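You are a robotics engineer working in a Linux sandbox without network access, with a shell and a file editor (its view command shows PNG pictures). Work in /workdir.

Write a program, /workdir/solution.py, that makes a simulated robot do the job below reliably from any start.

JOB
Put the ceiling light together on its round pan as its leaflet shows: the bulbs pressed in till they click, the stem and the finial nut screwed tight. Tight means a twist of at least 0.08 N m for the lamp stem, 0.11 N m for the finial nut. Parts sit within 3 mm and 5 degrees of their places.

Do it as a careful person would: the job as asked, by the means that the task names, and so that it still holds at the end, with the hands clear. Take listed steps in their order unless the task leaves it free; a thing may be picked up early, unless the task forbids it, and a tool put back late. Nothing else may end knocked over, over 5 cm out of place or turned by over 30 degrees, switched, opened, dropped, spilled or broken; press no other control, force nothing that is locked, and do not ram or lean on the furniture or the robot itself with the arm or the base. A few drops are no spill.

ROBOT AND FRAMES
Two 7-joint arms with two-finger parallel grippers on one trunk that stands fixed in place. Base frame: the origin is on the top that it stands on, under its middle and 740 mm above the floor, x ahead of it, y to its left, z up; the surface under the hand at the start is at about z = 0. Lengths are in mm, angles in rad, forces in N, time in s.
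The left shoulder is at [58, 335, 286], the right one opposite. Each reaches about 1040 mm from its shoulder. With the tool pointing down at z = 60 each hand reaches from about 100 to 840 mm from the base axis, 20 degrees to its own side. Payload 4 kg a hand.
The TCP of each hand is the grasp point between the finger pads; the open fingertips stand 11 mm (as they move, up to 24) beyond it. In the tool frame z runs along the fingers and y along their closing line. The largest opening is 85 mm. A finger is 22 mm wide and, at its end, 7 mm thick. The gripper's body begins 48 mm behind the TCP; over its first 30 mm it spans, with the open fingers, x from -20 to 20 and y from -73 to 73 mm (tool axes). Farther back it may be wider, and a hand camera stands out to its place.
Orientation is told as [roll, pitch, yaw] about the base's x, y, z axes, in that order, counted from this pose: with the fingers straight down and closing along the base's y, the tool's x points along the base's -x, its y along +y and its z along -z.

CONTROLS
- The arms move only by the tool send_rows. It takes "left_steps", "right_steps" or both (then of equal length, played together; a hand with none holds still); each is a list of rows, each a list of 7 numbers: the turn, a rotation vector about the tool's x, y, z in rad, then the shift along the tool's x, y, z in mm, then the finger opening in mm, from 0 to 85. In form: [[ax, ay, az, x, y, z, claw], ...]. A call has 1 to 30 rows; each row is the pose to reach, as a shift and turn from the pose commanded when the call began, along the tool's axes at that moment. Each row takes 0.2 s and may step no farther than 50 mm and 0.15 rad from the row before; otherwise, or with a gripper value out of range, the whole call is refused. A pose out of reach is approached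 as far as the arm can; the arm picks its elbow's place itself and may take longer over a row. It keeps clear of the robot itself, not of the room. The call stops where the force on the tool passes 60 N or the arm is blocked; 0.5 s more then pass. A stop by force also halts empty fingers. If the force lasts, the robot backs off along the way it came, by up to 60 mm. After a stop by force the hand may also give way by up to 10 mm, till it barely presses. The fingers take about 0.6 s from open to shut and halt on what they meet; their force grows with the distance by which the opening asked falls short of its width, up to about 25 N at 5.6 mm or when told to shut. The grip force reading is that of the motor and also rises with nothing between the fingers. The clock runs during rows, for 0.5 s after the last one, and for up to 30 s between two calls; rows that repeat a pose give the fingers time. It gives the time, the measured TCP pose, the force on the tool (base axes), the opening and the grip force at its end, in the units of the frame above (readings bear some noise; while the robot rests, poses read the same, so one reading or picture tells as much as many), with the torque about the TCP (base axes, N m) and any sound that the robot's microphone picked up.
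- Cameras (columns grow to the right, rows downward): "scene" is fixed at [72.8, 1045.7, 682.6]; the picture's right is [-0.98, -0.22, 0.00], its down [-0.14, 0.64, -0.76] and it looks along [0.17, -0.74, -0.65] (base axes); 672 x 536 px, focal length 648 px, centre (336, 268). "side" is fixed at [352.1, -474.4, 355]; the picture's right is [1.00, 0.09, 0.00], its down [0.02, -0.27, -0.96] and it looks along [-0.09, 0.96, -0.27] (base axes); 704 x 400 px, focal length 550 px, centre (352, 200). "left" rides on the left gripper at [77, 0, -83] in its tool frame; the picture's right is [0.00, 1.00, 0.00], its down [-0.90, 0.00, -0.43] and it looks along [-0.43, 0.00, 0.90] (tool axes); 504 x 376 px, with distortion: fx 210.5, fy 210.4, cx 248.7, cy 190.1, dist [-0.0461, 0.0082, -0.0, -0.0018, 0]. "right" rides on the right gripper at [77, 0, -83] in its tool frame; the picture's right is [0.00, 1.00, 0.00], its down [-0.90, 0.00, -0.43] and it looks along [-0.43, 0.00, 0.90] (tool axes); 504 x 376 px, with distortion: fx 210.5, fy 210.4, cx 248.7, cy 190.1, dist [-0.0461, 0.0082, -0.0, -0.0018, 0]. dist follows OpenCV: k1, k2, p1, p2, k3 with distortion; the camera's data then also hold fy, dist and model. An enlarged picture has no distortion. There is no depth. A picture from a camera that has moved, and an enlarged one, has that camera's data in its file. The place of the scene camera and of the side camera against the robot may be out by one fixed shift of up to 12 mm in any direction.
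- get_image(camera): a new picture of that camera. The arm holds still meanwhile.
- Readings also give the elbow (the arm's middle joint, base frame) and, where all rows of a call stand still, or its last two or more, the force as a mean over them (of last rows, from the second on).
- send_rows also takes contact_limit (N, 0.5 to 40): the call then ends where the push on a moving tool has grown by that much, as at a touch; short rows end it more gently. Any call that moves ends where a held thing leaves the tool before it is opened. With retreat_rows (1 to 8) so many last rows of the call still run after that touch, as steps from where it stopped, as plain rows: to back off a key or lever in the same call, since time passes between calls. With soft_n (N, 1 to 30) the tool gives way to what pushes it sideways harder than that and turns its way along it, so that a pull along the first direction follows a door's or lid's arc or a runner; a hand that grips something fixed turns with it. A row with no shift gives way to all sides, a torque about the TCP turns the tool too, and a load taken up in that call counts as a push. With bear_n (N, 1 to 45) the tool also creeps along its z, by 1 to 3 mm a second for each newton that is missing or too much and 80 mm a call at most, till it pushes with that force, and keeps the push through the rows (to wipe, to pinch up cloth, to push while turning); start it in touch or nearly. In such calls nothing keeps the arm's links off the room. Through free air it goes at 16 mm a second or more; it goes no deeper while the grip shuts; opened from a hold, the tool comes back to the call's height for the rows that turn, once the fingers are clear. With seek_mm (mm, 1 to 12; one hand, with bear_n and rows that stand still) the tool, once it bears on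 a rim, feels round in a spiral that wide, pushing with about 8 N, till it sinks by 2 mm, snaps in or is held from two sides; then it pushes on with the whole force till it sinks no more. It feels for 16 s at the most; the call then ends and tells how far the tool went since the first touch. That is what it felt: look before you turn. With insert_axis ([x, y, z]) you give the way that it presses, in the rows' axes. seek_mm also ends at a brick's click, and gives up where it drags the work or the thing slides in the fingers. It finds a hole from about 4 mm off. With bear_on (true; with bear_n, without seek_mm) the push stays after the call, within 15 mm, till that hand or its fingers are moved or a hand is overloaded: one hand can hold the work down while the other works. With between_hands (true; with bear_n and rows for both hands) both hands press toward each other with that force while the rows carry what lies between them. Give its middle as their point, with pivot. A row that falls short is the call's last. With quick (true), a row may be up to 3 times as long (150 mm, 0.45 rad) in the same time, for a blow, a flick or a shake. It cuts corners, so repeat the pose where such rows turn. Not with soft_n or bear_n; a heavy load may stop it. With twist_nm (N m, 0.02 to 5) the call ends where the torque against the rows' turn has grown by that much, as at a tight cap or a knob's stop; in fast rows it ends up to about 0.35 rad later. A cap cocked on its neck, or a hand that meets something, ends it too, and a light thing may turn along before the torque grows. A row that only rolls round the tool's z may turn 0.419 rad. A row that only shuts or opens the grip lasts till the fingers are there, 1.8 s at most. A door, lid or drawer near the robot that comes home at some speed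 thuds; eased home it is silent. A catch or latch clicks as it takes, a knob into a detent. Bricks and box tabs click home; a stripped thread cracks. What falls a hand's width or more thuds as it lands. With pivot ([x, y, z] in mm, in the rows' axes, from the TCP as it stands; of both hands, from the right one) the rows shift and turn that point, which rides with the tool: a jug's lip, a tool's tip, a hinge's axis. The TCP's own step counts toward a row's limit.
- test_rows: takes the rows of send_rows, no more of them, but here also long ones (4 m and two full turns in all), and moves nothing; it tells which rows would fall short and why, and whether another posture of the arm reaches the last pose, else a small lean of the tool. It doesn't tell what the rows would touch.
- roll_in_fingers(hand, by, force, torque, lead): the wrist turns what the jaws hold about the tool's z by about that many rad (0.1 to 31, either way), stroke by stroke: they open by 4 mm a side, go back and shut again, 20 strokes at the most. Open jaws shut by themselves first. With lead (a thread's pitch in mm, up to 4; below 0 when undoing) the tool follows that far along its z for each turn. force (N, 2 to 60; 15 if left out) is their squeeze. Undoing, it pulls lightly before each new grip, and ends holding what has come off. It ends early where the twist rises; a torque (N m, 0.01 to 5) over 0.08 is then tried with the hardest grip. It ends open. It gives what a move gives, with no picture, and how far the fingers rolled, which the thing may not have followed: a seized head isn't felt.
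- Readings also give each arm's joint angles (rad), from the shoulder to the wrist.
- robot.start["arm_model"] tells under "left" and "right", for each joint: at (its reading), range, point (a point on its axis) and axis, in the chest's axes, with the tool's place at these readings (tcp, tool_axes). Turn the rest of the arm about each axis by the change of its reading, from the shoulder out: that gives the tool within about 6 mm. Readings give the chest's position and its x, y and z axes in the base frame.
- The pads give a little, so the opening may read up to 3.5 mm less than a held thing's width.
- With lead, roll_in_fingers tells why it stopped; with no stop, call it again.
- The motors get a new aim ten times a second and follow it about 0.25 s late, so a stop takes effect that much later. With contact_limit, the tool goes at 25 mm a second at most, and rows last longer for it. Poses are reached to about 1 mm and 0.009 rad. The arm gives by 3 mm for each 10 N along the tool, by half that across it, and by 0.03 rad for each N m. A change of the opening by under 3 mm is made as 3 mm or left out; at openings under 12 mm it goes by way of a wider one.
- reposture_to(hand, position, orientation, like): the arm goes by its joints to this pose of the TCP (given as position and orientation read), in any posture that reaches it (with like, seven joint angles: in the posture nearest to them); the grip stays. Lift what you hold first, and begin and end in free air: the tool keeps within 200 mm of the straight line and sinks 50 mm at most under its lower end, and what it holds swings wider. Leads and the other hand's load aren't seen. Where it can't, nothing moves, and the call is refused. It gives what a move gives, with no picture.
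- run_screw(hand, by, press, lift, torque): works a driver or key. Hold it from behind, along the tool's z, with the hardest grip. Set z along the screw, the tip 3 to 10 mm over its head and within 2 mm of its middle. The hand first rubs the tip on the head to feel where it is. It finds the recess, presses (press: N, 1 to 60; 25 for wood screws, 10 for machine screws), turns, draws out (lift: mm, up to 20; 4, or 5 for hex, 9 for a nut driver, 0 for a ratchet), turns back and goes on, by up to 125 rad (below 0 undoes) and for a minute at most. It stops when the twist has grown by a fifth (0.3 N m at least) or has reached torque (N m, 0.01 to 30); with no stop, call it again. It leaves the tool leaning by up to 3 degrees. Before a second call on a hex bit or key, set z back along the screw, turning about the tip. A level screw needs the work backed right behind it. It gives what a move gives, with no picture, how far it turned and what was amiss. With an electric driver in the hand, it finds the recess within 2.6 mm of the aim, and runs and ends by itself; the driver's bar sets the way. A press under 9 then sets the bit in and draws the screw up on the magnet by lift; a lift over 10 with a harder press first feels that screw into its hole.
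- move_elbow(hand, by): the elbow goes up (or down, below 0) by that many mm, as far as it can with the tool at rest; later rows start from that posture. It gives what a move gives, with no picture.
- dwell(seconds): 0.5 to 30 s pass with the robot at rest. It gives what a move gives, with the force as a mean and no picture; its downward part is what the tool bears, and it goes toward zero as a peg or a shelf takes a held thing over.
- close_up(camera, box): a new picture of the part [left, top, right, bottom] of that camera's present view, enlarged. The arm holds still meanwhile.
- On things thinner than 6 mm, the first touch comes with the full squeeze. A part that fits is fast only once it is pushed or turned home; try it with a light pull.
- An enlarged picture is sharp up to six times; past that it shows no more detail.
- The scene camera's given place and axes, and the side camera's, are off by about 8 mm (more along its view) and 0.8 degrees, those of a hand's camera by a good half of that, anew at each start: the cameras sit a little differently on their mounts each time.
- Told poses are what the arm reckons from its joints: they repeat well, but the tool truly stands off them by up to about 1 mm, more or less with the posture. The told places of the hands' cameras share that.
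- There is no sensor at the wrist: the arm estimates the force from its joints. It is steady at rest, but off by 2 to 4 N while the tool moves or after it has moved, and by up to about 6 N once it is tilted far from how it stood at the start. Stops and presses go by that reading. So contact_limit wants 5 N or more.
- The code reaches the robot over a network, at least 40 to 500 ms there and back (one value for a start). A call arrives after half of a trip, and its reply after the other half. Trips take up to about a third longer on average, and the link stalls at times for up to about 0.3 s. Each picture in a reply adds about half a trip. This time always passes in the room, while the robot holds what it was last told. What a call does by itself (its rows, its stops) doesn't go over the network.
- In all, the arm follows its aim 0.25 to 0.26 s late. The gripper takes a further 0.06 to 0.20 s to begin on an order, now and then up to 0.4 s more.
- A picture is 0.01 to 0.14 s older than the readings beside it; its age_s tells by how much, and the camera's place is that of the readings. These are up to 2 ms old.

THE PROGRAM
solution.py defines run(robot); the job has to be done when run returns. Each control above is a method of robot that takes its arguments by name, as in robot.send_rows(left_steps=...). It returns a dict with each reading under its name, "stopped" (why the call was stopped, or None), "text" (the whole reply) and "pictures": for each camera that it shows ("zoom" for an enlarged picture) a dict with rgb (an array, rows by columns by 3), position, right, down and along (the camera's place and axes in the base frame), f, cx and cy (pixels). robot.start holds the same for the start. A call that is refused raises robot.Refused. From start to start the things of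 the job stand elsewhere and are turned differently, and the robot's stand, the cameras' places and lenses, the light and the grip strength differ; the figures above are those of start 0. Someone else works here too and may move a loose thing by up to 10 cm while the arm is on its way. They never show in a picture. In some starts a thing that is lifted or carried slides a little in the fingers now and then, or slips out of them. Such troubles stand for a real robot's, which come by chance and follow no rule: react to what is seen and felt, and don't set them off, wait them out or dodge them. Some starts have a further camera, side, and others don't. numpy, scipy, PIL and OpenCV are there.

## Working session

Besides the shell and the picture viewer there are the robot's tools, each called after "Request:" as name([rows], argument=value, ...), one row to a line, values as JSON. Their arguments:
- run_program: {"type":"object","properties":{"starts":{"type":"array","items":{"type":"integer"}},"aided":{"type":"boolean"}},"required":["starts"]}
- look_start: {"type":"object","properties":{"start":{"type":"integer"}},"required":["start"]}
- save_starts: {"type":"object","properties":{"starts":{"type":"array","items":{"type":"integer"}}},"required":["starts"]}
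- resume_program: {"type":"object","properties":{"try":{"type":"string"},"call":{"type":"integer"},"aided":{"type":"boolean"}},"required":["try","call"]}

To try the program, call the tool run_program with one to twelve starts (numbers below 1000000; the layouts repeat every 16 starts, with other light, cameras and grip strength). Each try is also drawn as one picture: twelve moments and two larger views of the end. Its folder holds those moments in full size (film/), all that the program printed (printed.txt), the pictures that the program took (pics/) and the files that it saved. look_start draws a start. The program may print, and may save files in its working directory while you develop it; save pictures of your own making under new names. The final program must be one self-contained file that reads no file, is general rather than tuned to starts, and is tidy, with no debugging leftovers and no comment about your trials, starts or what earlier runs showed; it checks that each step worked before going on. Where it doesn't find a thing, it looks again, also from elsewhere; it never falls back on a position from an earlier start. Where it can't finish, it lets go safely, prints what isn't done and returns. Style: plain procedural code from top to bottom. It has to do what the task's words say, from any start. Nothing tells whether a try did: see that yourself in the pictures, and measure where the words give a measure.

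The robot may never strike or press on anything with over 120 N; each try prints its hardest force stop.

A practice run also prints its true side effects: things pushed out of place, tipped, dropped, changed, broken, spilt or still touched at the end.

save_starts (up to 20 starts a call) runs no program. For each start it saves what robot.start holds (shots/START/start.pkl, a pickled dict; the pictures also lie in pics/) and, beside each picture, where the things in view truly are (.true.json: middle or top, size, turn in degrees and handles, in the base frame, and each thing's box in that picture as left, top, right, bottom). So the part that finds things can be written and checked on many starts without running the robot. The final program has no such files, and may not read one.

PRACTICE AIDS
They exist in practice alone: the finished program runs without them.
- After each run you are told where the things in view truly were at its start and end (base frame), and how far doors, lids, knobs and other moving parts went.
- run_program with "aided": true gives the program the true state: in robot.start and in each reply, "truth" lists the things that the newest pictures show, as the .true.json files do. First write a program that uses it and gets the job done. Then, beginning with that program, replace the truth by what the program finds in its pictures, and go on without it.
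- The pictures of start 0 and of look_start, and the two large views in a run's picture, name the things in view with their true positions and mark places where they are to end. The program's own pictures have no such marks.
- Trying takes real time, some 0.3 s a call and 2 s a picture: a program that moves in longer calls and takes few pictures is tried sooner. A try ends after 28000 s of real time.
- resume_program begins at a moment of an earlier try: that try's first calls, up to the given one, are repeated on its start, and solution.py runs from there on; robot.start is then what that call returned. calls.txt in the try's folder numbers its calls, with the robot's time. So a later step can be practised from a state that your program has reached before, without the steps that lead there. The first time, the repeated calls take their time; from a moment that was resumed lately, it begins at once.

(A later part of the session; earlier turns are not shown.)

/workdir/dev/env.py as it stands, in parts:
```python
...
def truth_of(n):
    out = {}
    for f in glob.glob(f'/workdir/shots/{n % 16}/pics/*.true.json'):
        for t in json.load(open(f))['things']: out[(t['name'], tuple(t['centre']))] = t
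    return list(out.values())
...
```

```bash
cd /workdir && cat exp/dbg.py exp/e14*.py dev/env.py dev/find2.py build.py
```

```text
import pickle, time
LOG = []
OUT = open('log.txt', 'a', buffering=1)
def log(*a): print(*a, file=OUT)
_play = play
def show(tag, h, r):
    extra = {k: v for k, v in r.items() if not k.startswith(('left_', 'right_', 'chest', 'truth', 'pictures', 'text', 'stopped', 'left joints', 'right joints')) and k != 't'}
    log('  ', r['t'], tag, h[0], r[h + '_position'], r[h + '_orientation'], 'w', r[h + '_width'], 'g', r[h + '_gripper_force'], 'F', r[h + '_ft_force'], 'Tz', r[h + '_ft_torque'][2], 'q', np.round(r[h + '_joint angles'], 1).tolist(), 'el', int(r[h + '_elbow'][2]), r['stopped'] or '', extra or '')
def play(robot, hand, poses, **options):
    out = _play(robot, hand, poses, **options)
    show('play%s' % (options or ''), hand, NOW)
    return out
_as_view = as_view
def as_view(picture, hand): return dict(_as_view(picture, hand), picture=picture, hand=hand)
def keep(name, v):
    LOG.append(dict(name=name, pic=v['picture'], tool=v['tool'], hand=v['hand'], mount=MOUNT[v['hand']].copy(), tools={h: told(h) for h in HANDS}, widths={h: opening(h) for h in HANDS}))
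    cv2.imwrite(name + '.png', v['picture']['rgb'][..., ::-1]); return v
def done():
    pickle.dump(LOG, open('log.pkl', 'wb'))
def truth(robot, name, cam='scene'):
    r = robot.get_image(camera=cam)['truth']
    r = r['things'] if isinstance(r, dict) else r
    return [t for t in r if t['name'] == name]
def begin(robot):
    take_readings(robot.start if 't' in robot.start else robot.dwell(seconds=0.5))
    for h in HANDS:
        AIM[h] = told(h); CLAW[h] = 85 if NOW[h + '_gripper_force'] < 3 else 0; MOUNT[h] = CAMERA.copy(); LENS[h] = dict(size=vec(504, 376), centre=vec(248.7, 190.1), f=210.5)
def go(robot, h, pose, z=240):
    a = at_height(AIM[h], max(z, AIM[h][2, 3])); b = at_height(pose, max(z, pose[2, 3]))
    move(robot, h, a, *across(h, a, b), pose)
    if abs(NOW[h + '_joint angles'][2]) > 1.0: unwind(robot, h); show('unwind', h, NOW)
def park(robot, h):
    go(robot, h, pointing_down(vec(300, 620 * SIDE[h], 330), 0.8 * SIDE[h]))
def scene_zoom(robot, cam, P, span, name):
    c = robot.get_image(camera=cam)['pictures'][cam]; v = dict(camera=frame(c['position'], np.array([c['right'], c['down'], c['along']]).T), f=c['f'], centre=vec(c['cx'], c['cy']), origin=c['position']); u = project(v, np.array(P, float))
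    size = vec(*c['rgb'].shape[1::-1]); half = size / 2 * min(1, c['f'] * span / norm(np.array(P) - v['origin']) / size[1]); u = np.clip(u, half, size - half)
    p = robot.close_up(camera=cam, box=[float(b) for b in [*(u - half), *(u + half)]])['pictures']['zoom']
    cv2.imwrite(name + '.png', p['rgb'][..., ::-1]); LOG.append(dict(name=name, pic=p, tools={h: told(h) for h in HANDS}))
def calib(robot):
    for h in HANDS: park(robot, h)
    for h in HANDS:
        go(robot, h, pointing_down(vec(440, 200 * SIDE[h], 260), 0.0, -0.55))
        log(measure_mount(h, gripper_pictures(robot, h)), h, np.round(MOUNT[h], 5).tolist())
        park(robot, h)
def things(robot):
    T = {}
    r = robot.get_image(camera='scene')['truth']
    for t in (r['things'] if isinstance(r, dict) else r): T.setdefault(t['name'], []).append(t)
    return T
def draw(name, v, outline=None):
    keep(name, v)
    im = v['picture']['rgb'].copy(); im = np.ascontiguousarray(im)
    if outline is not None:
        for u in project(v, outline[norm(outline[:, 3:]) > .5, :3]):
            if np.isfinite(u).all() and abs(u).max() < 5000: cv2.circle(im, tuple(np.round(u).astype(int)), 1, (255, 0, 0), -1)
    cv2.imwrite(name + '.png', im[..., ::-1]); return v
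def P(pose): return np.round(pose[:3, 3], 2).tolist(), np.round(np.degrees(rotvec(pose[:3, :3])), 2).tolist()
def upright(t, z=0): return frame(vec(t['centre'][0], t['centre'][1], z), turn(EZ * np.radians(t['yaw'])))
M3 = dict(left=np.array([[0.00026,-0.90394,-0.42768,76.9223],[1,0.00081,-0.00109,0.88042],[0.00133,-0.42768,0.90394,-82.77664],[0,0,0,1]]), right=np.array([[-2e-05,-0.90066,-0.43455,75.85817],[0.99998,-0.00288,0.00592,3.83633],[-0.00659,-0.43454,0.90064,-81.75841],[0,0,0,1]]))
def refit(robot, h, name, outline_of, pose, centre, span, shift, spin, reaches=(8, 5, 3, 2), rolls=(0,), ext=0):
    v = look(robot, h, apply(pose, vec(*centre)), span)
    if ext: pose = search_part([v], outline_of, [rolled(pose, r) for r in rolls], grid(*[np.arange(-ext, ext + .1, .5)] * 2, [0]) @ v['camera'][:3, :3].T)
    out, share = fit_part([v], outline_of, pose, shift, spin, reaches); draw(name, v, outline_of(out, v)); log(name, P(out), round(share, 2))
    return out, v
def run(robot):
    begin(robot); calib(robot); k = 0
    for h, ys in (('left', (680, 450, 225, 0)), ('right', (-680, -450, -225))):
        for x, y in [(260, y) for y in ys] + [(480, y) for y in ys[::-1]]:
            go(robot, h, pointing_down(vec(x, y, 300), 0.0), 300)
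            for box in ((0, 0, 306, 228), (198, 0, 504, 228)):
                keep(f's{k:02d}', picture_of(robot, h, box)); k += 1
        park(robot, h)
    done()
import glob, pickle, json, sys, os
import numpy as np
np.set_printoptions(suppress=True, linewidth=200, precision=2)
for _f in sorted(glob.glob('/workdir/src/*.py')): exec(compile(open(_f).read(), _f, 'exec'))
for _h in HANDS: MOUNT[_h] = CAMERA.copy()
def loadlog(run): return {e['name']: e for e in pickle.load(open(f'/workdir/runs/{run}/log.pkl', 'rb'))}
def V(e, mount=None):
    h = e['hand']; m = e['mount'] if mount is None else mount
    MOUNT[h] = m if m.shape == (4, 4) else CAMERA
    return as_view(e['pic'], h)
def overlay(v, outline=None, k=1, col=(255, 0, 0), im=None, gain=1.0):
    if im is None: im = cv2.resize(np.clip(v['colour'] * gain, 0, 255).astype(np.uint8), None, fx=k, fy=k, interpolation=cv2.INTER_CUBIC)
    if outline is not None:
        for u in project(v, outline[:, :3]):
            if np.isfinite(u).all() and abs(u).max() < 5000: cv2.circle(im, tuple(np.round((u + .5) * k - .5).astype(int)), 1, col, -1)
    return im
def sheet(ims, cols, name='a', scale=1):
    h = max(i.shape[0] for i in ims); w = max(i.shape[1] for i in ims); M = np.zeros(((len(ims) + cols - 1) // cols * h, cols * w, 3), np.uint8)
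    for k, i in enumerate(ims): M[k // cols * h:k // cols * h + i.shape[0], k % cols * w:k % cols * w + i.shape[1]] = i
    cv2.imwrite(f'/workdir/view/{name}.png', cv2.resize(M, None, fx=scale, fy=scale, interpolation=cv2.INTER_AREA)[..., ::-1])
def truth_of(n):
    out = {}
    for f in glob.glob(f'/workdir/shots/{n % 16}/pics/*.true.json'):
        for t in json.load(open(f))['things']: out[(t['name'], tuple(t['centre']))] = t
    return list(out.values())
SURVEY = {n % 16: f'019_start{n}' for n in (16, 17, 18, 20, 21, 23)}
SURVEY.update({n % 16: f'020_start{n}' for n in (19, 22, 24, 25, 26, 27, 28, 29, 30, 31)})
def survey_of(n): return [V(e) for k, e in loadlog(SURVEY[n]).items() if k[0] == 's']
def P(pose): return np.round(pose[:3, 3], 2).tolist(), np.round(np.degrees(rotvec(pose[:3, :3])), 2).tolist()
def PO(p, r): return frame(vec(*p), turn(np.radians(r)))
def unroll(v, pose, h0, h1, R, k=10, gain=1.0, gamma=1.0):
    """picture in (h, signed silhouette radius) coordinates"""
    eye = apply(inverse(pose), v['camera'][:3, 3]); a = heading(eye)
    hh, rr = np.meshgrid(np.arange(h0, h1, 1 / k), np.arange(-R, R, 1 / k))
    ang = a + np.sign(rr) * np.arccos(np.clip(abs(rr) / norm(eye[:2]), 0, 1))
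    pts = np.stack([abs(rr) * np.cos(ang), abs(rr) * np.sin(ang), hh], -1)
    im = np.ascontiguousarray((255 * np.clip(sample(v['colour'], project(v, apply(pose, pts))) * gain / 255, 0, 1) ** gamma).astype(np.uint8))
    for h in range(int(np.ceil(h0 / 5) * 5), int(h1), 5):
        cv2.putText(im, str(h), (int((h - h0) * k) - 6, 12), 0, .35, (255, 255, 0), 1)
        for r in range(-int(R // 5 * 5), int(R), 5): cv2.circle(im, (int((h - h0) * k), int((r + R) * k)), 1, (255, 0, 0), -1)
    return im
exec(open('/workdir/dev/env.py').read())
NAMES = dict(pan='lamp pan', reflector='reflector', bulb='light bulb', stem='lamp stem', dome='dome shade', ring='trim ring', finial='finial nut')
MID = dict(bulb=30.4, finial=19.6)
out = []
for n in map(int, sys.argv[2:]):
    vs = survey_of(n); add_tints(vs); T = truth_of(n)
    for kind in NAMES:
        tr = [t for t in T if t['name'] == NAMES[kind]]
        for p, s in find(kind, vs, np.ones(PLAN, bool)):
            c = apply(p, MID.get(kind, 0) * EZ); t = min(tr, key=lambda t: norm(c[:2] - t['centre'][:2])); d = c[:2] - t['centre'][:2]
            probe = dict(bulb=circle(4, 43, 8), finial=circle(5, 14, 8), ring=circle(13, 7, 8)).get(kind, circle(4, 0, 8))
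            pts = placed(p, probe)[:, :3]; near = views_of(vs, pts[0])
            tint = np.median([sample(v['tint'], project(v, pts)).mean(0) for v in near], 0) if near else np.zeros(3)
            out.append(dict(n=n, kind=kind, pose=p, s=s, d=d, ok=norm(d) < 7, tint=tint, c=c))
    out += [dict(n=n, kind='leaflet', pose=p, s=s) for p, s in find_leaflets(vs)]
pickle.dump(out, open(f'/tmp/f{sys.argv[1]}.pkl', 'wb'))
import sys, glob
parts = sorted(glob.glob('/workdir/src/*.py')) + ['/workdir/' + a for a in sys.argv[1:]]
open('/workdir/solution.py', 'w').write(''.join(open(p).read() for p in parts))
import py_compile; py_compile.compile('/workdir/solution.py', cfile='/tmp/x.pyc', doraise=True)
```

```bash
cd /workdir && cat exp/e7.py exp/e8.py exp/e9.py exp/e10.py exp/e11.py exp/e12.py exp/e13.py
```

```text
def run(robot):
    begin(robot); T = things(robot); MOUNT.update(M3)
    pan = frame(vec(304.9, 10.1, -0.5), turn(EZ * np.radians(-89.92)))
    park(robot, 'left'); g, t = 'right', 'left'
    b = T['light bulb'][2]; top = np.radians(b['yaw'] - 90); log(b)
    bulb = lying(vec(*b['centre'][:2], 10.5), top) @ frame(-30.5 * EZ)
    side = top + np.pi
    def grasp(bulb): return pointing_down(apply(bulb, 21 * EZ) * vec(1, 1, 0) + (tip_of(21) + 1.5) * EZ, heading(-bulb[:3, 2]))
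    go(robot, g, backed(grasp(bulb), 70), 150)
    bulb, v = refit(robot, g, 'lying', bulb_outline, bulb, (0, 0, 30), 80, (2, 0.3, 2), (0.003, 0.05, 0), (14, 8, 5, 3, 2))
    set_claw(robot, g, 30)
    G = grasp(bulb); move(robot, g, backed(G, 20)); play(robot, g, [G], contact_limit=6)
    log(set_claw(robot, g, 0)); rel = inverse(AIM[g]) @ bulb
    move(robot, g, backed(AIM[g], 70))
    held, v = refit(robot, g, 'held', bulb_outline, AIM[g] @ rel, (0, 0, 25), 70, (0.5, 2, 2), (0.05, 0.01, 0))
    log('rel', P(rel)); rel = inverse(v['tool']) @ held; log('rel', P(rel))
    draw('blade', look(robot, g, apply(held, 5 * EZ), 25))
    G = pointing_down(vec(380, 0, 210), -np.pi / 2, np.pi / 4); go(robot, g, G, 200)
    held = AIM[g] @ rel
    zt = -held[:3, 2]; yt = AIM[g][:3, 1] * -1; xt = np.cross(yt, zt)
    if xt[2] < 0: xt, yt = -xt, -yt
    take = frame(apply(held, (34 + tip_of(21)) * EZ), np.array([xt, yt, zt]).T); log('ease', ease(t, take), ease(g, G))
    go(robot, t, backed(take, 70), 200); set_claw(robot, t, 36)
    seen, v = refit(robot, t, 'meet', bulb_outline, held, (0, 0, 40), 70, (2, 2, 2), (0.01, 0.01, 0))
    log('cross', P(inverse(held) @ seen))
    take = seen @ inverse(held) @ take
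    move(robot, t, backed(take, 30)); draw('near', look(robot, t, apply(held, 40 * EZ), 100))
    play(robot, t, [take], contact_limit=6)
    draw('at', look(robot, t, apply(held, 40 * EZ), 100))
    log(set_claw(robot, t, 0), force(g), force(t)); trel = inverse(AIM[t]) @ seen
    set_claw(robot, g, 45); move(robot, g, backed(AIM[g], 60))
    own, v = refit(robot, t, 'own', bulb_outline, AIM[t] @ trel, (0, 0, 30), 60, (2, 1, 2), (0.01, 0.03, 0))
    log('trel', P(trel)); trel = inverse(v['tool']) @ own; log('trel', P(trel))
    oth, v = refit(robot, g, 'oth', bulb_outline, own, (0, 0, 15), 50, (2, 2, 2), (0.01, 0.03, 0))
    log('cross', P(inverse(own) @ oth))
    for k in range(3):
        move(robot, t, AIM[t] @ frame(np.zeros(3), turn(EZ * 0.5)))
        draw(f'blade{k}', look(robot, g, apply(own, 8 * EZ), 30))
    done()
def run(robot):
    begin(robot); MOUNT.update(M3); g, t = 'right', 'left'; CLAW[g] = 45
    pan = frame(vec(304.9, 10.1, -0.5), turn(EZ * np.radians(-89.92)))
    own = frame(vec(380.49, -4.86, 185.47), turn(np.radians([-0.45, 70.81, 165.45])))
    oth, v = refit(robot, g, 'oth', bulb_outline, own, (0, 0, 15), 50, (2, 2, 2), (0.03, 0.03, 0.1), rolls=np.arange(0, 3.1, 0.1), ext=6)
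    log('trel by giver', P(inverse(told(t)) @ oth))
    own, v = refit(robot, t, 'own', bulb_outline, oth, (0, 0, 35), 50, (2, 2, 2), (0.005, 0.005, 0), ext=4)
    trel = inverse(v['tool']) @ own; log('trel', P(trel))
    move(robot, t, backed(AIM[t], 40)); park(robot, g)
    seat = pan @ frame(SOCKETS[0] + SOCKET_TOP * EZ)
    seat = max([seat, rolled(seat, np.pi)], key=lambda s: ease(t, s @ inverse(trel)))
    go(robot, t, shifted(seat, 30 * EZ) @ inverse(trel), 160)
    pan2, v = refit(robot, t, 'pan', pan_outline, pan, (0, 0, 29), 120, (2, 2, 2), (0.002, 0.002, 0.03))
    seat = pan2 @ inverse(pan) @ seat
    own, v = refit(robot, t, 'own2', bulb_outline, told(t) @ trel, (0, 0, 35), 50, (2, 2, 2), (0.005, 0.005, 0), ext=2)
    trel = inverse(v['tool']) @ own; log('trel', P(trel))
    move(robot, t, shifted(seat, 3 * EZ) @ inverse(own) @ AIM[t])
    v = draw('above', look(robot, t, seat[:3, 3], 60)); log('off', P(inverse(seat) @ v['tool'] @ trel))
    log(play(robot, t, [AIM[t]] * 3, bear_n=20, seek_mm=3)); log(NOW['text'])
    v = draw('in', look(robot, t, seat[:3, 3], 60)); log('off', P(inverse(seat) @ v['tool'] @ trel))
    own, v = refit(robot, t, 'own3', bulb_outline, told(t) @ trel, (0, 0, 35), 50, (2, 2, 2), (0.005, 0.005, 0), ext=2)
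    log('off', P(inverse(seat) @ own))
    set_claw(robot, t, 32); move(robot, t, backed(AIM[t], 60))
    own, v = refit(robot, t, 'own4', bulb_outline, own, (0, 0, 35), 80, (2, 2, 2), (0.005, 0.005, 0), ext=2)
    log('off', P(inverse(seat) @ own))
    done()
def run(robot):
    begin(robot); MOUNT.update(M3); g, t = 'right', 'left'; CLAW[g] = 45
    pan = frame(vec(305.27, 10.27, -0.73), turn(EZ * np.radians(-89.92)))
    seat = pan @ frame(SOCKETS[0] + SOCKET_TOP * EZ)
    trel = frame(vec(-1.77, -0.07, 62.52), turn(np.radians([179.97, 2.48, 0.96])))
    def state(name):
        v = look(robot, t, seat[:3, 3] + 25 * EZ, 50); own, share = fit_part([v], bulb_outline, v['tool'] @ trel, (2, 2, 2), (.01, .01, 0)); draw(name, v, bulb_outline(own, v))
        log(name, 'tool', P(inverse(seat) @ v['tool'] @ trel), 'seen', P(inverse(seat) @ own), share)
    state('s0')
    play(robot, t, [shifted(AIM[t], -17 * EZ)], contact_limit=6); state('s1')
    for n in (10, 14, 18, 22, 26, 30):
        play(robot, t, [AIM[t]] * 6, bear_n=n); state(f's{n}')
    log(NOW['text'])
    play(robot, t, [shifted(AIM[t], 3 * EZ)] * 2); state('pull')
    set_claw(robot, t, 32); move(robot, t, backed(AIM[t], 60))
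    own, v = refit(robot, t, 'own4', bulb_outline, shifted(seat, -10.8 * EZ), (0, 0, 35), 80, (2, 2, 2), (0.005, 0.005, 0), ext=2)
    log('off', P(inverse(seat) @ own))
    done()
def run(robot):
    begin(robot); MOUNT.update(M3); T = things(robot); h, o = 'left', 'right'; CLAW[h] = 32; CLAW[o] = 45
    pan = frame(vec(305.2, 9.5, -0.5), turn(EZ * np.radians(-89.92)))
    stem = upright(T['lamp stem'][0], 6)
    go(robot, h, pointing_down(stem[:3, 3] + 165 * EZ, -2.0), 180)
    draw('stem', look(robot, h, stem[:3, 3] + 80 * EZ, 90))
    set_claw(robot, h, 40)
    G = pointing_down(vec(*stem[:2, 3], 88), -2.0); play(robot, h, [G], contact_limit=6)
    log(set_claw(robot, h, 0)); move(robot, h, backed(AIM[h], 50)); rel = inverse(G) @ stem
    draw('held', look(robot, h, apply(AIM[h], 20 * EZ), 110))
    H = pointing_down(vec(380, 30, 260), np.pi / 2, np.pi / 4); H = rolled(H, np.pi); log(ease(h, H)); go(robot, h, H, 200)
    p = apply(H, 25 * EZ)
    E = pointing_down(p, np.pi / 2, -np.pi / 4); E = backed(E, 110) @ frame(vec(-50, 0, 0)); log(ease(o, E))
    set_claw(robot, o, 85); go(robot, o, E)
    draw('side', look(robot, o, p, 150)); draw('foot', look(robot, o, apply(H, 65 * EZ), 50)); draw('mid', look(robot, o, apply(H, 25 * EZ), 50)); draw('top', look(robot, o, apply(H, -25 * EZ), 50))
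    park(robot, o)
    go(robot, h, pointing_down(pan[:3, 3] + (82 + 56) * EZ, -0.9), 190)
    draw('over', look(robot, h, pan[:3, 3] + 50 * EZ, 70))
    play(robot, h, [shifted(AIM[h], -50 * EZ)], contact_limit=6)
    draw('down', look(robot, h, pan[:3, 3] + 50 * EZ, 130))
    for k in range(3):
        take_readings(robot.roll_in_fingers(hand=h, by=12.0, force=20, torque=0.15, lead=1.5)); show('roll', h, NOW); AIM[h] = told(h)
        pan2, v = refit(robot, h, f'pan{k}', pan_outline, pan, (0, 0, 29), 120, (2, 2, 2), (0.002, 0.002, 0.2), rolls=np.arange(-1, 1, 0.03), ext=2)
        log(json.dumps(robot.get_image(camera='scene')['truth'])[:0])
    log(NOW['text'])
    done()
import json
def run(robot):
    begin(robot); MOUNT.update(M3); h, o = 'left', 'right'; CLAW[h] = 33
    def state(tag):
        T = things(robot); log('      ', tag, 'pan', T['lamp pan'][0]['yaw'], 'stem', T['lamp stem'][0]['yaw'], T['lamp stem'][0]['centre'])
    state('0'); set_claw(robot, h, 0)
    for k in range(8):
        p = rolled(AIM[h], 0.03); play(robot, h, [p, p, p]); state('free')
    for k in range(4):
        p = rolled(AIM[h], -0.03); play(robot, h, [p, p, p]); state('back')
    play(robot, h, [AIM[h]] * 6, bear_n=14)
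    for k in range(14):
        p = rolled(AIM[h], 0.03); play(robot, h, [p, p, p]); state('pressed')
    for k in range(14):
        p = rolled(AIM[h], -0.03); play(robot, h, [p, p, p]); state('pressed back')
    done()
def run(robot):
    begin(robot); MOUNT.update(M3); T = things(robot); h, o = 'left', 'right'; CLAW[h] = 34
    pan = frame(vec(305.37, 10.15, -0.5), turn(EZ * np.radians(-92.45)))
    move(robot, h, backed(AIM[h], 70)); set_claw(robot, h, 85)
    go(robot, h, pointing_down(pan[:3, 3] + 170 * EZ, -0.9), 170)
    draw('tip', look(robot, h, pan[:3, 3] + 138 * EZ, 30)); draw('tipw', look(robot, h, pan[:3, 3] + 70 * EZ, 150))
    dome = upright(T['dome shade'][0])
    go(robot, h, pointing_down(dome[:3, 3] + 180 * EZ, -0.9), 180)
    dome, v = refit(robot, h, 'dome', dome_outline, dome, (0, 0, 118), 60, (2, 2, 2), (0.002, 0.002, 0), ext=3)
    draw('domew', look(robot, h, dome[:3, 3] + 60 * EZ, 220))
    G = pointing_down(apply(dome, 123 * EZ), -0.9); set_claw(robot, h, 55); play(robot, h, [G], contact_limit=6)
    log(set_claw(robot, h, 0)); rel = inverse(G) @ dome; move(robot, h, backed(AIM[h], 160))
    held, v = refit(robot, h, 'dheld', dome_outline, AIM[h] @ rel, (0, 0, 118), 60, (2, 2, 2), (0.002, 0.002, 0), ext=3)
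    log('rel', P(rel)); rel = inverse(v['tool']) @ held; log('rel', P(rel))
    draw('dheldw', look(robot, h, held[:3, 3] + 60 * EZ, 220))
    seat = frame(pan[:3, 3], held[:3, :3])
    go(robot, h, shifted(seat, 160 * EZ) @ inverse(rel), 280)
    move(robot, h, shifted(seat, 55 * EZ) @ inverse(rel)); draw('d55', look(robot, h, held[:3, 3] * 0 + pan[:3, 3] + 100 * EZ, 220))
    play(robot, h, [shifted(seat, 0 * EZ) @ inverse(rel)], contact_limit=6); log('dome at', P(told(h) @ rel))
    draw('ddown', look(robot, h, pan[:3, 3] + 125 * EZ, 60))
    set_claw(robot, h, 55); move(robot, h, backed(AIM[h], 50))
    dome, v = refit(robot, h, 'don', dome_outline, shifted(seat, 8 * EZ), (0, 0, 118), 60, (2, 2, 3), (0.002, 0.002, 0), ext=3)
    # ring
    ring = upright(T['trim ring'][0]); side = -2.2
    go(robot, h, pointing_down(ring[:3, 3] + 90 * EZ, side), 180)
    ring, v = refit(robot, h, 'ring', ring_outline, ring, (0, 0, 7), 60, (2, 2, 2), (0.002, 0.002, 0), ext=3)
    set_claw(robot, h, 52)
    G = pointing_down(ring[:3, 3] * vec(1, 1, 0) + (tip_of(42) + 1) * EZ, side); move(robot, h, backed(G, 15)); play(robot, h, [G], contact_limit=6)
    log(set_claw(robot, h, 0)); rel = inverse(G) @ ring; move(robot, h, backed(AIM[h], 50))
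    held, v = refit(robot, h, 'rheld', ring_outline, AIM[h] @ rel, (0, 0, 7), 60, (2, 2, 2), (0.05, 0.05, 0), ext=3)
    log('rel', P(rel)); rel = inverse(v['tool']) @ held; log('rel', P(rel))
    seat = frame(pan[:3, 3], turn(EZ * (heading(held[:3, 0]) + 1.3)))
    go(robot, h, shifted(seat, 158 * EZ) @ inverse(rel), 185); draw('r158', look(robot, h, pan[:3, 3] + 145 * EZ, 60))
    move(robot, h, shifted(seat, 143 * EZ) @ inverse(rel)); draw('r143', look(robot, h, pan[:3, 3] + 145 * EZ, 60))
    play(robot, h, [shifted(seat, 120 * EZ) @ inverse(rel)], contact_limit=6); log('ring at', P(told(h) @ rel))
    set_claw(robot, h, 55); move(robot, h, backed(AIM[h], 40))
    ring, v = refit(robot, h, 'ron', ring_outline, shifted(seat, 126 * EZ), (0, 0, 7), 60, (2, 2, 3), (0.002, 0.002, 0), ext=3)
    done()
def run(robot):
    begin(robot); MOUNT.update(M3); T = things(robot); g, t = 'left', 'right'; CLAW[g] = 55
    pan = frame(vec(305.1, 10.4, -0.5), turn(EZ * np.radians(-92.45)))
    b = T['finial nut'][0]; top = np.radians(b['yaw'] - 90); log(b)
    fin = lying(vec(*b['centre'][:2], 12.5), top) @ frame(-19.7 * EZ)
    def grasp(fin): return pointing_down(apply(fin, -2 * EZ) * vec(1, 1, 0) + (tip_of(23) + 2.5) * EZ, heading(fin[:3, 2]))
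    log(ease(g, grasp(fin)), ease(g, rolled(grasp(fin), np.pi)))
    go(robot, g, backed(grasp(fin), 70), 190)
    fin, v = refit(robot, g, 'lying', finial_outline, fin, (0, 0, 20), 60, (2, 0.3, 2), (0.02, 0.05, 0), ext=4)
    set_claw(robot, g, 34)
    G = grasp(fin); move(robot, g, backed(G, 20)); play(robot, g, [G], contact_limit=6)
    log(set_claw(robot, g, 0)); rel = inverse(AIM[g]) @ fin
    move(robot, g, backed(AIM[g], 70))
    held, v = refit(robot, g, 'held', finial_outline, AIM[g] @ rel, (0, 0, 20), 50, (0.5, 2, 2), (0.03, 0.01, 0), ext=2)
    log('rel', P(rel)); log('rel', P(inverse(v['tool']) @ held))
    G = pointing_down(vec(380, 0, 240), -np.pi / 2, -np.pi / 4); go(robot, g, G, 230)
    held = AIM[g] @ rel
    zt = -held[:3, 2]; yt = AIM[g][:3, 1] * -1; xt = np.cross(yt, zt)
    if xt[2] < 0: xt, yt = -xt, -yt
    take = frame(apply(held, (11.5 + tip_of(25)) * EZ), np.array([xt, yt, zt]).T); log('ease', ease(t, take), ease(g, G))
    go(robot, t, backed(take, 70), 230); set_claw(robot, t, 40)
    seen, v = refit(robot, t, 'meet', finial_outline, held, (0, 0, 20), 50, (2, 2, 2), (0.005, 0.005, 0), ext=3)
    log('cross', P(inverse(held) @ seen))
    move(robot, t, backed(take, 30)); draw('near', look(robot, t, apply(held, 20 * EZ), 70))
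    play(robot, t, [take], contact_limit=6)
    draw('at', look(robot, t, apply(held, 20 * EZ), 70)); draw('atg', look(robot, g, apply(held, 20 * EZ), 70))
    log(set_claw(robot, t, 0), force(g), force(t)); trel = inverse(AIM[t]) @ held
    set_claw(robot, g, 45); move(robot, g, backed(AIM[g], 60))
    own, v = refit(robot, t, 'own', finial_outline, AIM[t] @ trel, (0, 0, 20), 50, (2, 1, 2), (0.01, 0.03, 0), ext=3)
    log('trel', P(trel)); log('trel', P(inverse(v['tool']) @ own))
    move(robot, g, AIM[g] @ frame(vec(-120, 0, 0)))
    oth, v = refit(robot, g, 'oth', finial_outline, own, (0, 0, 15), 50, (2, 2, 2), (0.01, 0.03, 0), ext=4)
    log('cross', P(inverse(own) @ oth))
    park(robot, g)
    go(robot, t, pointing_down(pan[:3, 3] + (160 + 35.5) * EZ, 0.7), 230); draw('over', look(robot, t, pan[:3, 3] + 145 * EZ, 60))
    play(robot, t, [shifted(AIM[t], -35 * EZ)], contact_limit=6); draw('down', look(robot, t, pan[:3, 3] + 145 * EZ, 60))
    for k in range(3):
        take_readings(robot.roll_in_fingers(hand=t, by=12.0, force=20, torque=0.18, lead=1.5)); show('roll', t, NOW); AIM[t] = told(t)
        draw(f'r{k}', look(robot, t, pan[:3, 3] + 145 * EZ, 60)); T = things(robot); log(T.get('finial nut'), T.get('lamp pan'))
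    done()
```

View /workdir/start0/pics/000_scene.png

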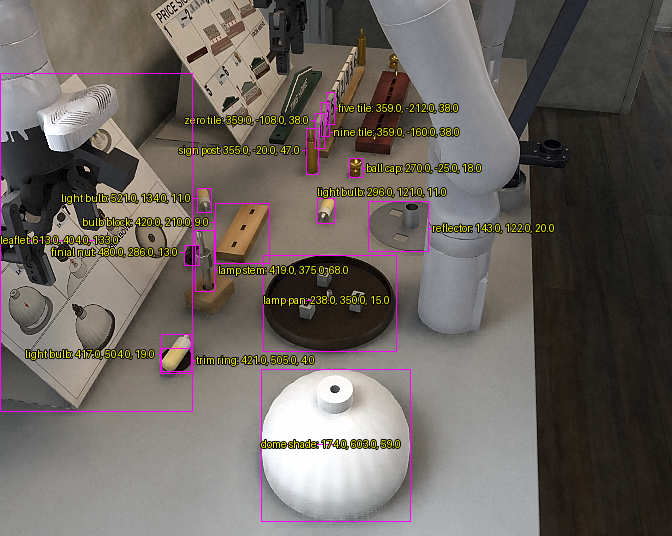

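```bash
cd /workdir && cat dev/plan1.py dev/t.py; python3 - <<'E'
exec(open('dev/env.py').read())
for t in truth_of(0): print(t['name'], t.get('centre'), t.get('size'), t.get('yaw'))
E
ls view runs
```

```text
exec(open('/workdir/dev/env.py').read())
import warnings; warnings.simplefilter('ignore')
xs = np.arange(760, -20, -2.); ys = np.arange(960, -620, -2.)
G = np.stack(np.meshgrid(xs, ys, [8.], indexing='ij'), -1)[:, :, 0]
ims = []
for n in map(int, sys.argv[1:]):
    st = []
    for v in survey_of(n):
        px = project(v, G); c = sample(v['colour'], px); c[~inside(v, px)] = np.nan; st.append(c)
    im = np.nan_to_num(np.nanmedian(st, 0)).astype(np.uint8); im = np.ascontiguousarray(im); cv2.putText(im, str(n), (5, 20), 0, .7, (255, 0, 0), 2); ims.append(im)
sheet(ims, 2)
exec(open('/workdir/dev/env.py').read())
R = sum([pickle.load(open(f'/tmp/f{k}.pkl', 'rb')) for k in 'ab'], [])
for kind in ('pan', 'reflector', 'dome', 'stem', 'ring', 'bulb', 'finial'):
    ok = [r for r in R if r['kind'] == kind and r['ok'] and r['s'] > .3]; no = sorted([r for r in R if r['kind'] == kind and not r['ok']], key=lambda r: -r['s'])
    t = np.array([r['tint'] for r in ok]); print(kind, len(ok), 'scores', np.sort([r['s'] for r in ok])[[0, 1, 2, 3, -1]], 'tint', t.min(0), t.max(0))
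    if kind in ('ring', 'bulb', 'finial'):
        for r in no[:60:5]: print('     no', r['n'], round(r['s'], 2), r['c'].round(), r['tint'])
    else: print('     no', [round(r['s'], 2) for r in no[:4]])
for n in range(16): print(n, *[(r['kind'][:3], np.append(r['d'], r['c'][2]).round(1).tolist()) for r in R if r['n'] == n and r['kind'] in ('pan', 'reflector', 'dome') and r['ok'] and r['s'] > .4], [(int(r['pose'][0, 3]), int(r['pose'][1, 3]), round(float(r['s']), 2)) for r in R if r['n'] == n and r['kind'] == 'leaflet' and r['s'] > .52])
lamp pan [238.0, 350.0, 15.0] [200.0, 200.0, 30.0] -96.0
reflector [143.0, 122.0, 20.0] [146.0, 146.0, 40.0] 164.0
dome shade [174.0, 603.0, 59.0] [176.0, 176.0, 118.0] 10.0
trim ring [421.0, 505.0, 4.0] [42.0, 40.0, 8.0] -91.0
light bulb [417.0, 504.0, 19.0] [21.0, 21.0, 61.0] 83.0
light bulb [521.0, 134.0, 11.0] [21.0, 21.0, 61.0] -31.0
light bulb [296.0, 121.0, 11.0] [21.0, 21.0, 61.0] -180.0
lamp stem [419.0, 375.0, 68.0] [23.0, 22.0, 124.0] -105.0
finial nut [480.0, 286.0, 13.0] [27.0, 25.0, 39.0] 6.0
sign post [355.0, -20.0, 47.0] [22.0, 21.0, 93.0] -90.0
zero tile [359.0, -108.0, 38.0] [42.0, 9.0, 66.0] -90.0
ball cap [270.0, -25.0, 18.0] [25.0, 25.0, 36.0] -90.0
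nine tile [359.0, -160.0, 38.0] [42.0, 9.0, 66.0] -90.0
bulb block [420.0, 210.0, 9.0] [144.0, 48.0, 18.0] -90.0
five tile [359.0, -212.0, 38.0] [42.0, 9.0, 66.0] -90.0
leaflet [613.0, 404.0, 133.0] [420.0, 193.0, 265.0] -89.0
runs:
002_start8
003_start8
004_start0
005_start0
006_start1
006_start12
006_start3
006_start7
007_start1
007_start12
007_start3
007_start7
008_start3
009_start3
010_start3
011_start3
012_start3
013_start3
014_start3
015_start3
016_start3
017_start3
018_start3
019_start16
019_start17
019_start18
019_start19
019_start20
019_start21
019_start22
019_start23
020_start19
020_start22
020_start24
020_start25
020_start26
020_start27
020_start28
020_start29
020_start30
020_start31

view:
a.png
b.png
ov0.png
ov1.png
ov2.png
ov3.png
```

```bash
cd /workdir && python3 dev/plan1.py 0 3 6 7 10 14 && cp view/a.png view/b.png && python3 - <<'E'
exec(open('dev/env.py').read())
for n in range(16):
    T = truth_of(n)
    s = ''
    for t in T:
        if t['name'] in ('lamp pan','reflector','dome shade','trim ring','light bulb','lamp stem','finial nut','leaflet'):
            s += f" {t['name'].split()[-1][:4]}({t['centre'][0]:.0f},{t['centre'][1]:.0f})"
    print(n, s)
E
```

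```text
0  pan(238,350) refl(143,122) shad(174,603) ring(421,505) bulb(417,504) bulb(521,134) bulb(296,121) stem(419,375) nut(480,286) leaf(613,404)
1  pan(290,113) refl(216,-137) shad(321,357) ring(442,202) bulb(391,167) bulb(542,-161) bulb(473,12) stem(464,70) nut(469,396) leaf(619,110)
2  pan(227,103) refl(209,-188) shad(276,356) ring(430,360) bulb(413,-280) bulb(508,-245) bulb(430,-220) stem(442,30) nut(410,125) leaf(619,110)
3  pan(305,10) refl(247,-223) shad(384,291) ring(477,119) bulb(465,-106) bulb(382,-358) bulb(368,-152) stem(473,1) nut(395,148) leaf(616,-1)
4  pan(277,494) refl(200,301) shad(342,776) ring(479,582) bulb(484,300) bulb(469,402) bulb(326,300) stem(439,480) nut(411,645) leaf(619,510)
5  pan(275,439) refl(197,197) shad(258,726) ring(337,250) bulb(462,363) bulb(414,73) bulb(469,308) stem(433,425) nut(426,756) leaf(613,456)
6  pan(305,10) refl(252,-265) shad(345,254) ring(143,-60) bulb(466,-211) bulb(150,-52) bulb(499,-123) stem(472,-16) nut(464,51) leaf(619,10)
7  pan(286,137) refl(267,-175) shad(263,366) ring(446,150) bulb(521,-158) bulb(357,-47) bulb(101,80) stem(469,37) nut(429,311) leaf(611,132)
8  pan(263,149) refl(152,-169) shad(276,365) ring(471,382) bulb(333,-242) bulb(467,-255) bulb(290,-80) stem(444,41) nut(449,277) leaf(614,58)
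9  pan(298,422) refl(249,135) shad(230,684) ring(466,484) bulb(259,268) bulb(414,39) bulb(366,234) stem(471,339) nut(489,679) leaf(613,364)
10  pan(223,467) refl(259,210) shad(196,746) ring(448,612) bulb(395,730) bulb(613,285) bulb(478,192) stem(468,477) nut(404,437) leaf(613,537)
11  pan(236,21) refl(213,-230) shad(236,279) ring(406,155) bulb(472,-110) bulb(356,-216) bulb(446,-310) stem(394,76) nut(425,250) leaf(617,33)
12  pan(310,33) refl(211,-233) shad(305,266) ring(469,43) bulb(364,-162) bulb(443,-331) bulb(477,-119) stem(478,-30) nut(468,147) leaf(619,10)
13  pan(215,-10) refl(274,-265) shad(374,234) ring(462,56) bulb(485,57) bulb(479,-179) bulb(465,-73) stem(384,-4) nut(358,74) leaf(619,10)
14  pan(287,382) refl(197,79) shad(312,631) ring(483,241) bulb(485,194) bulb(466,119) bulb(414,16) stem(438,315) nut(458,518) leaf(619,360)
15  pan(255,460) refl(84,153) shad(216,694) ring(397,683) bulb(276,144) bulb(223,331) bulb(405,126) stem(396,429) nut(404,579) leaf(559,449)
```

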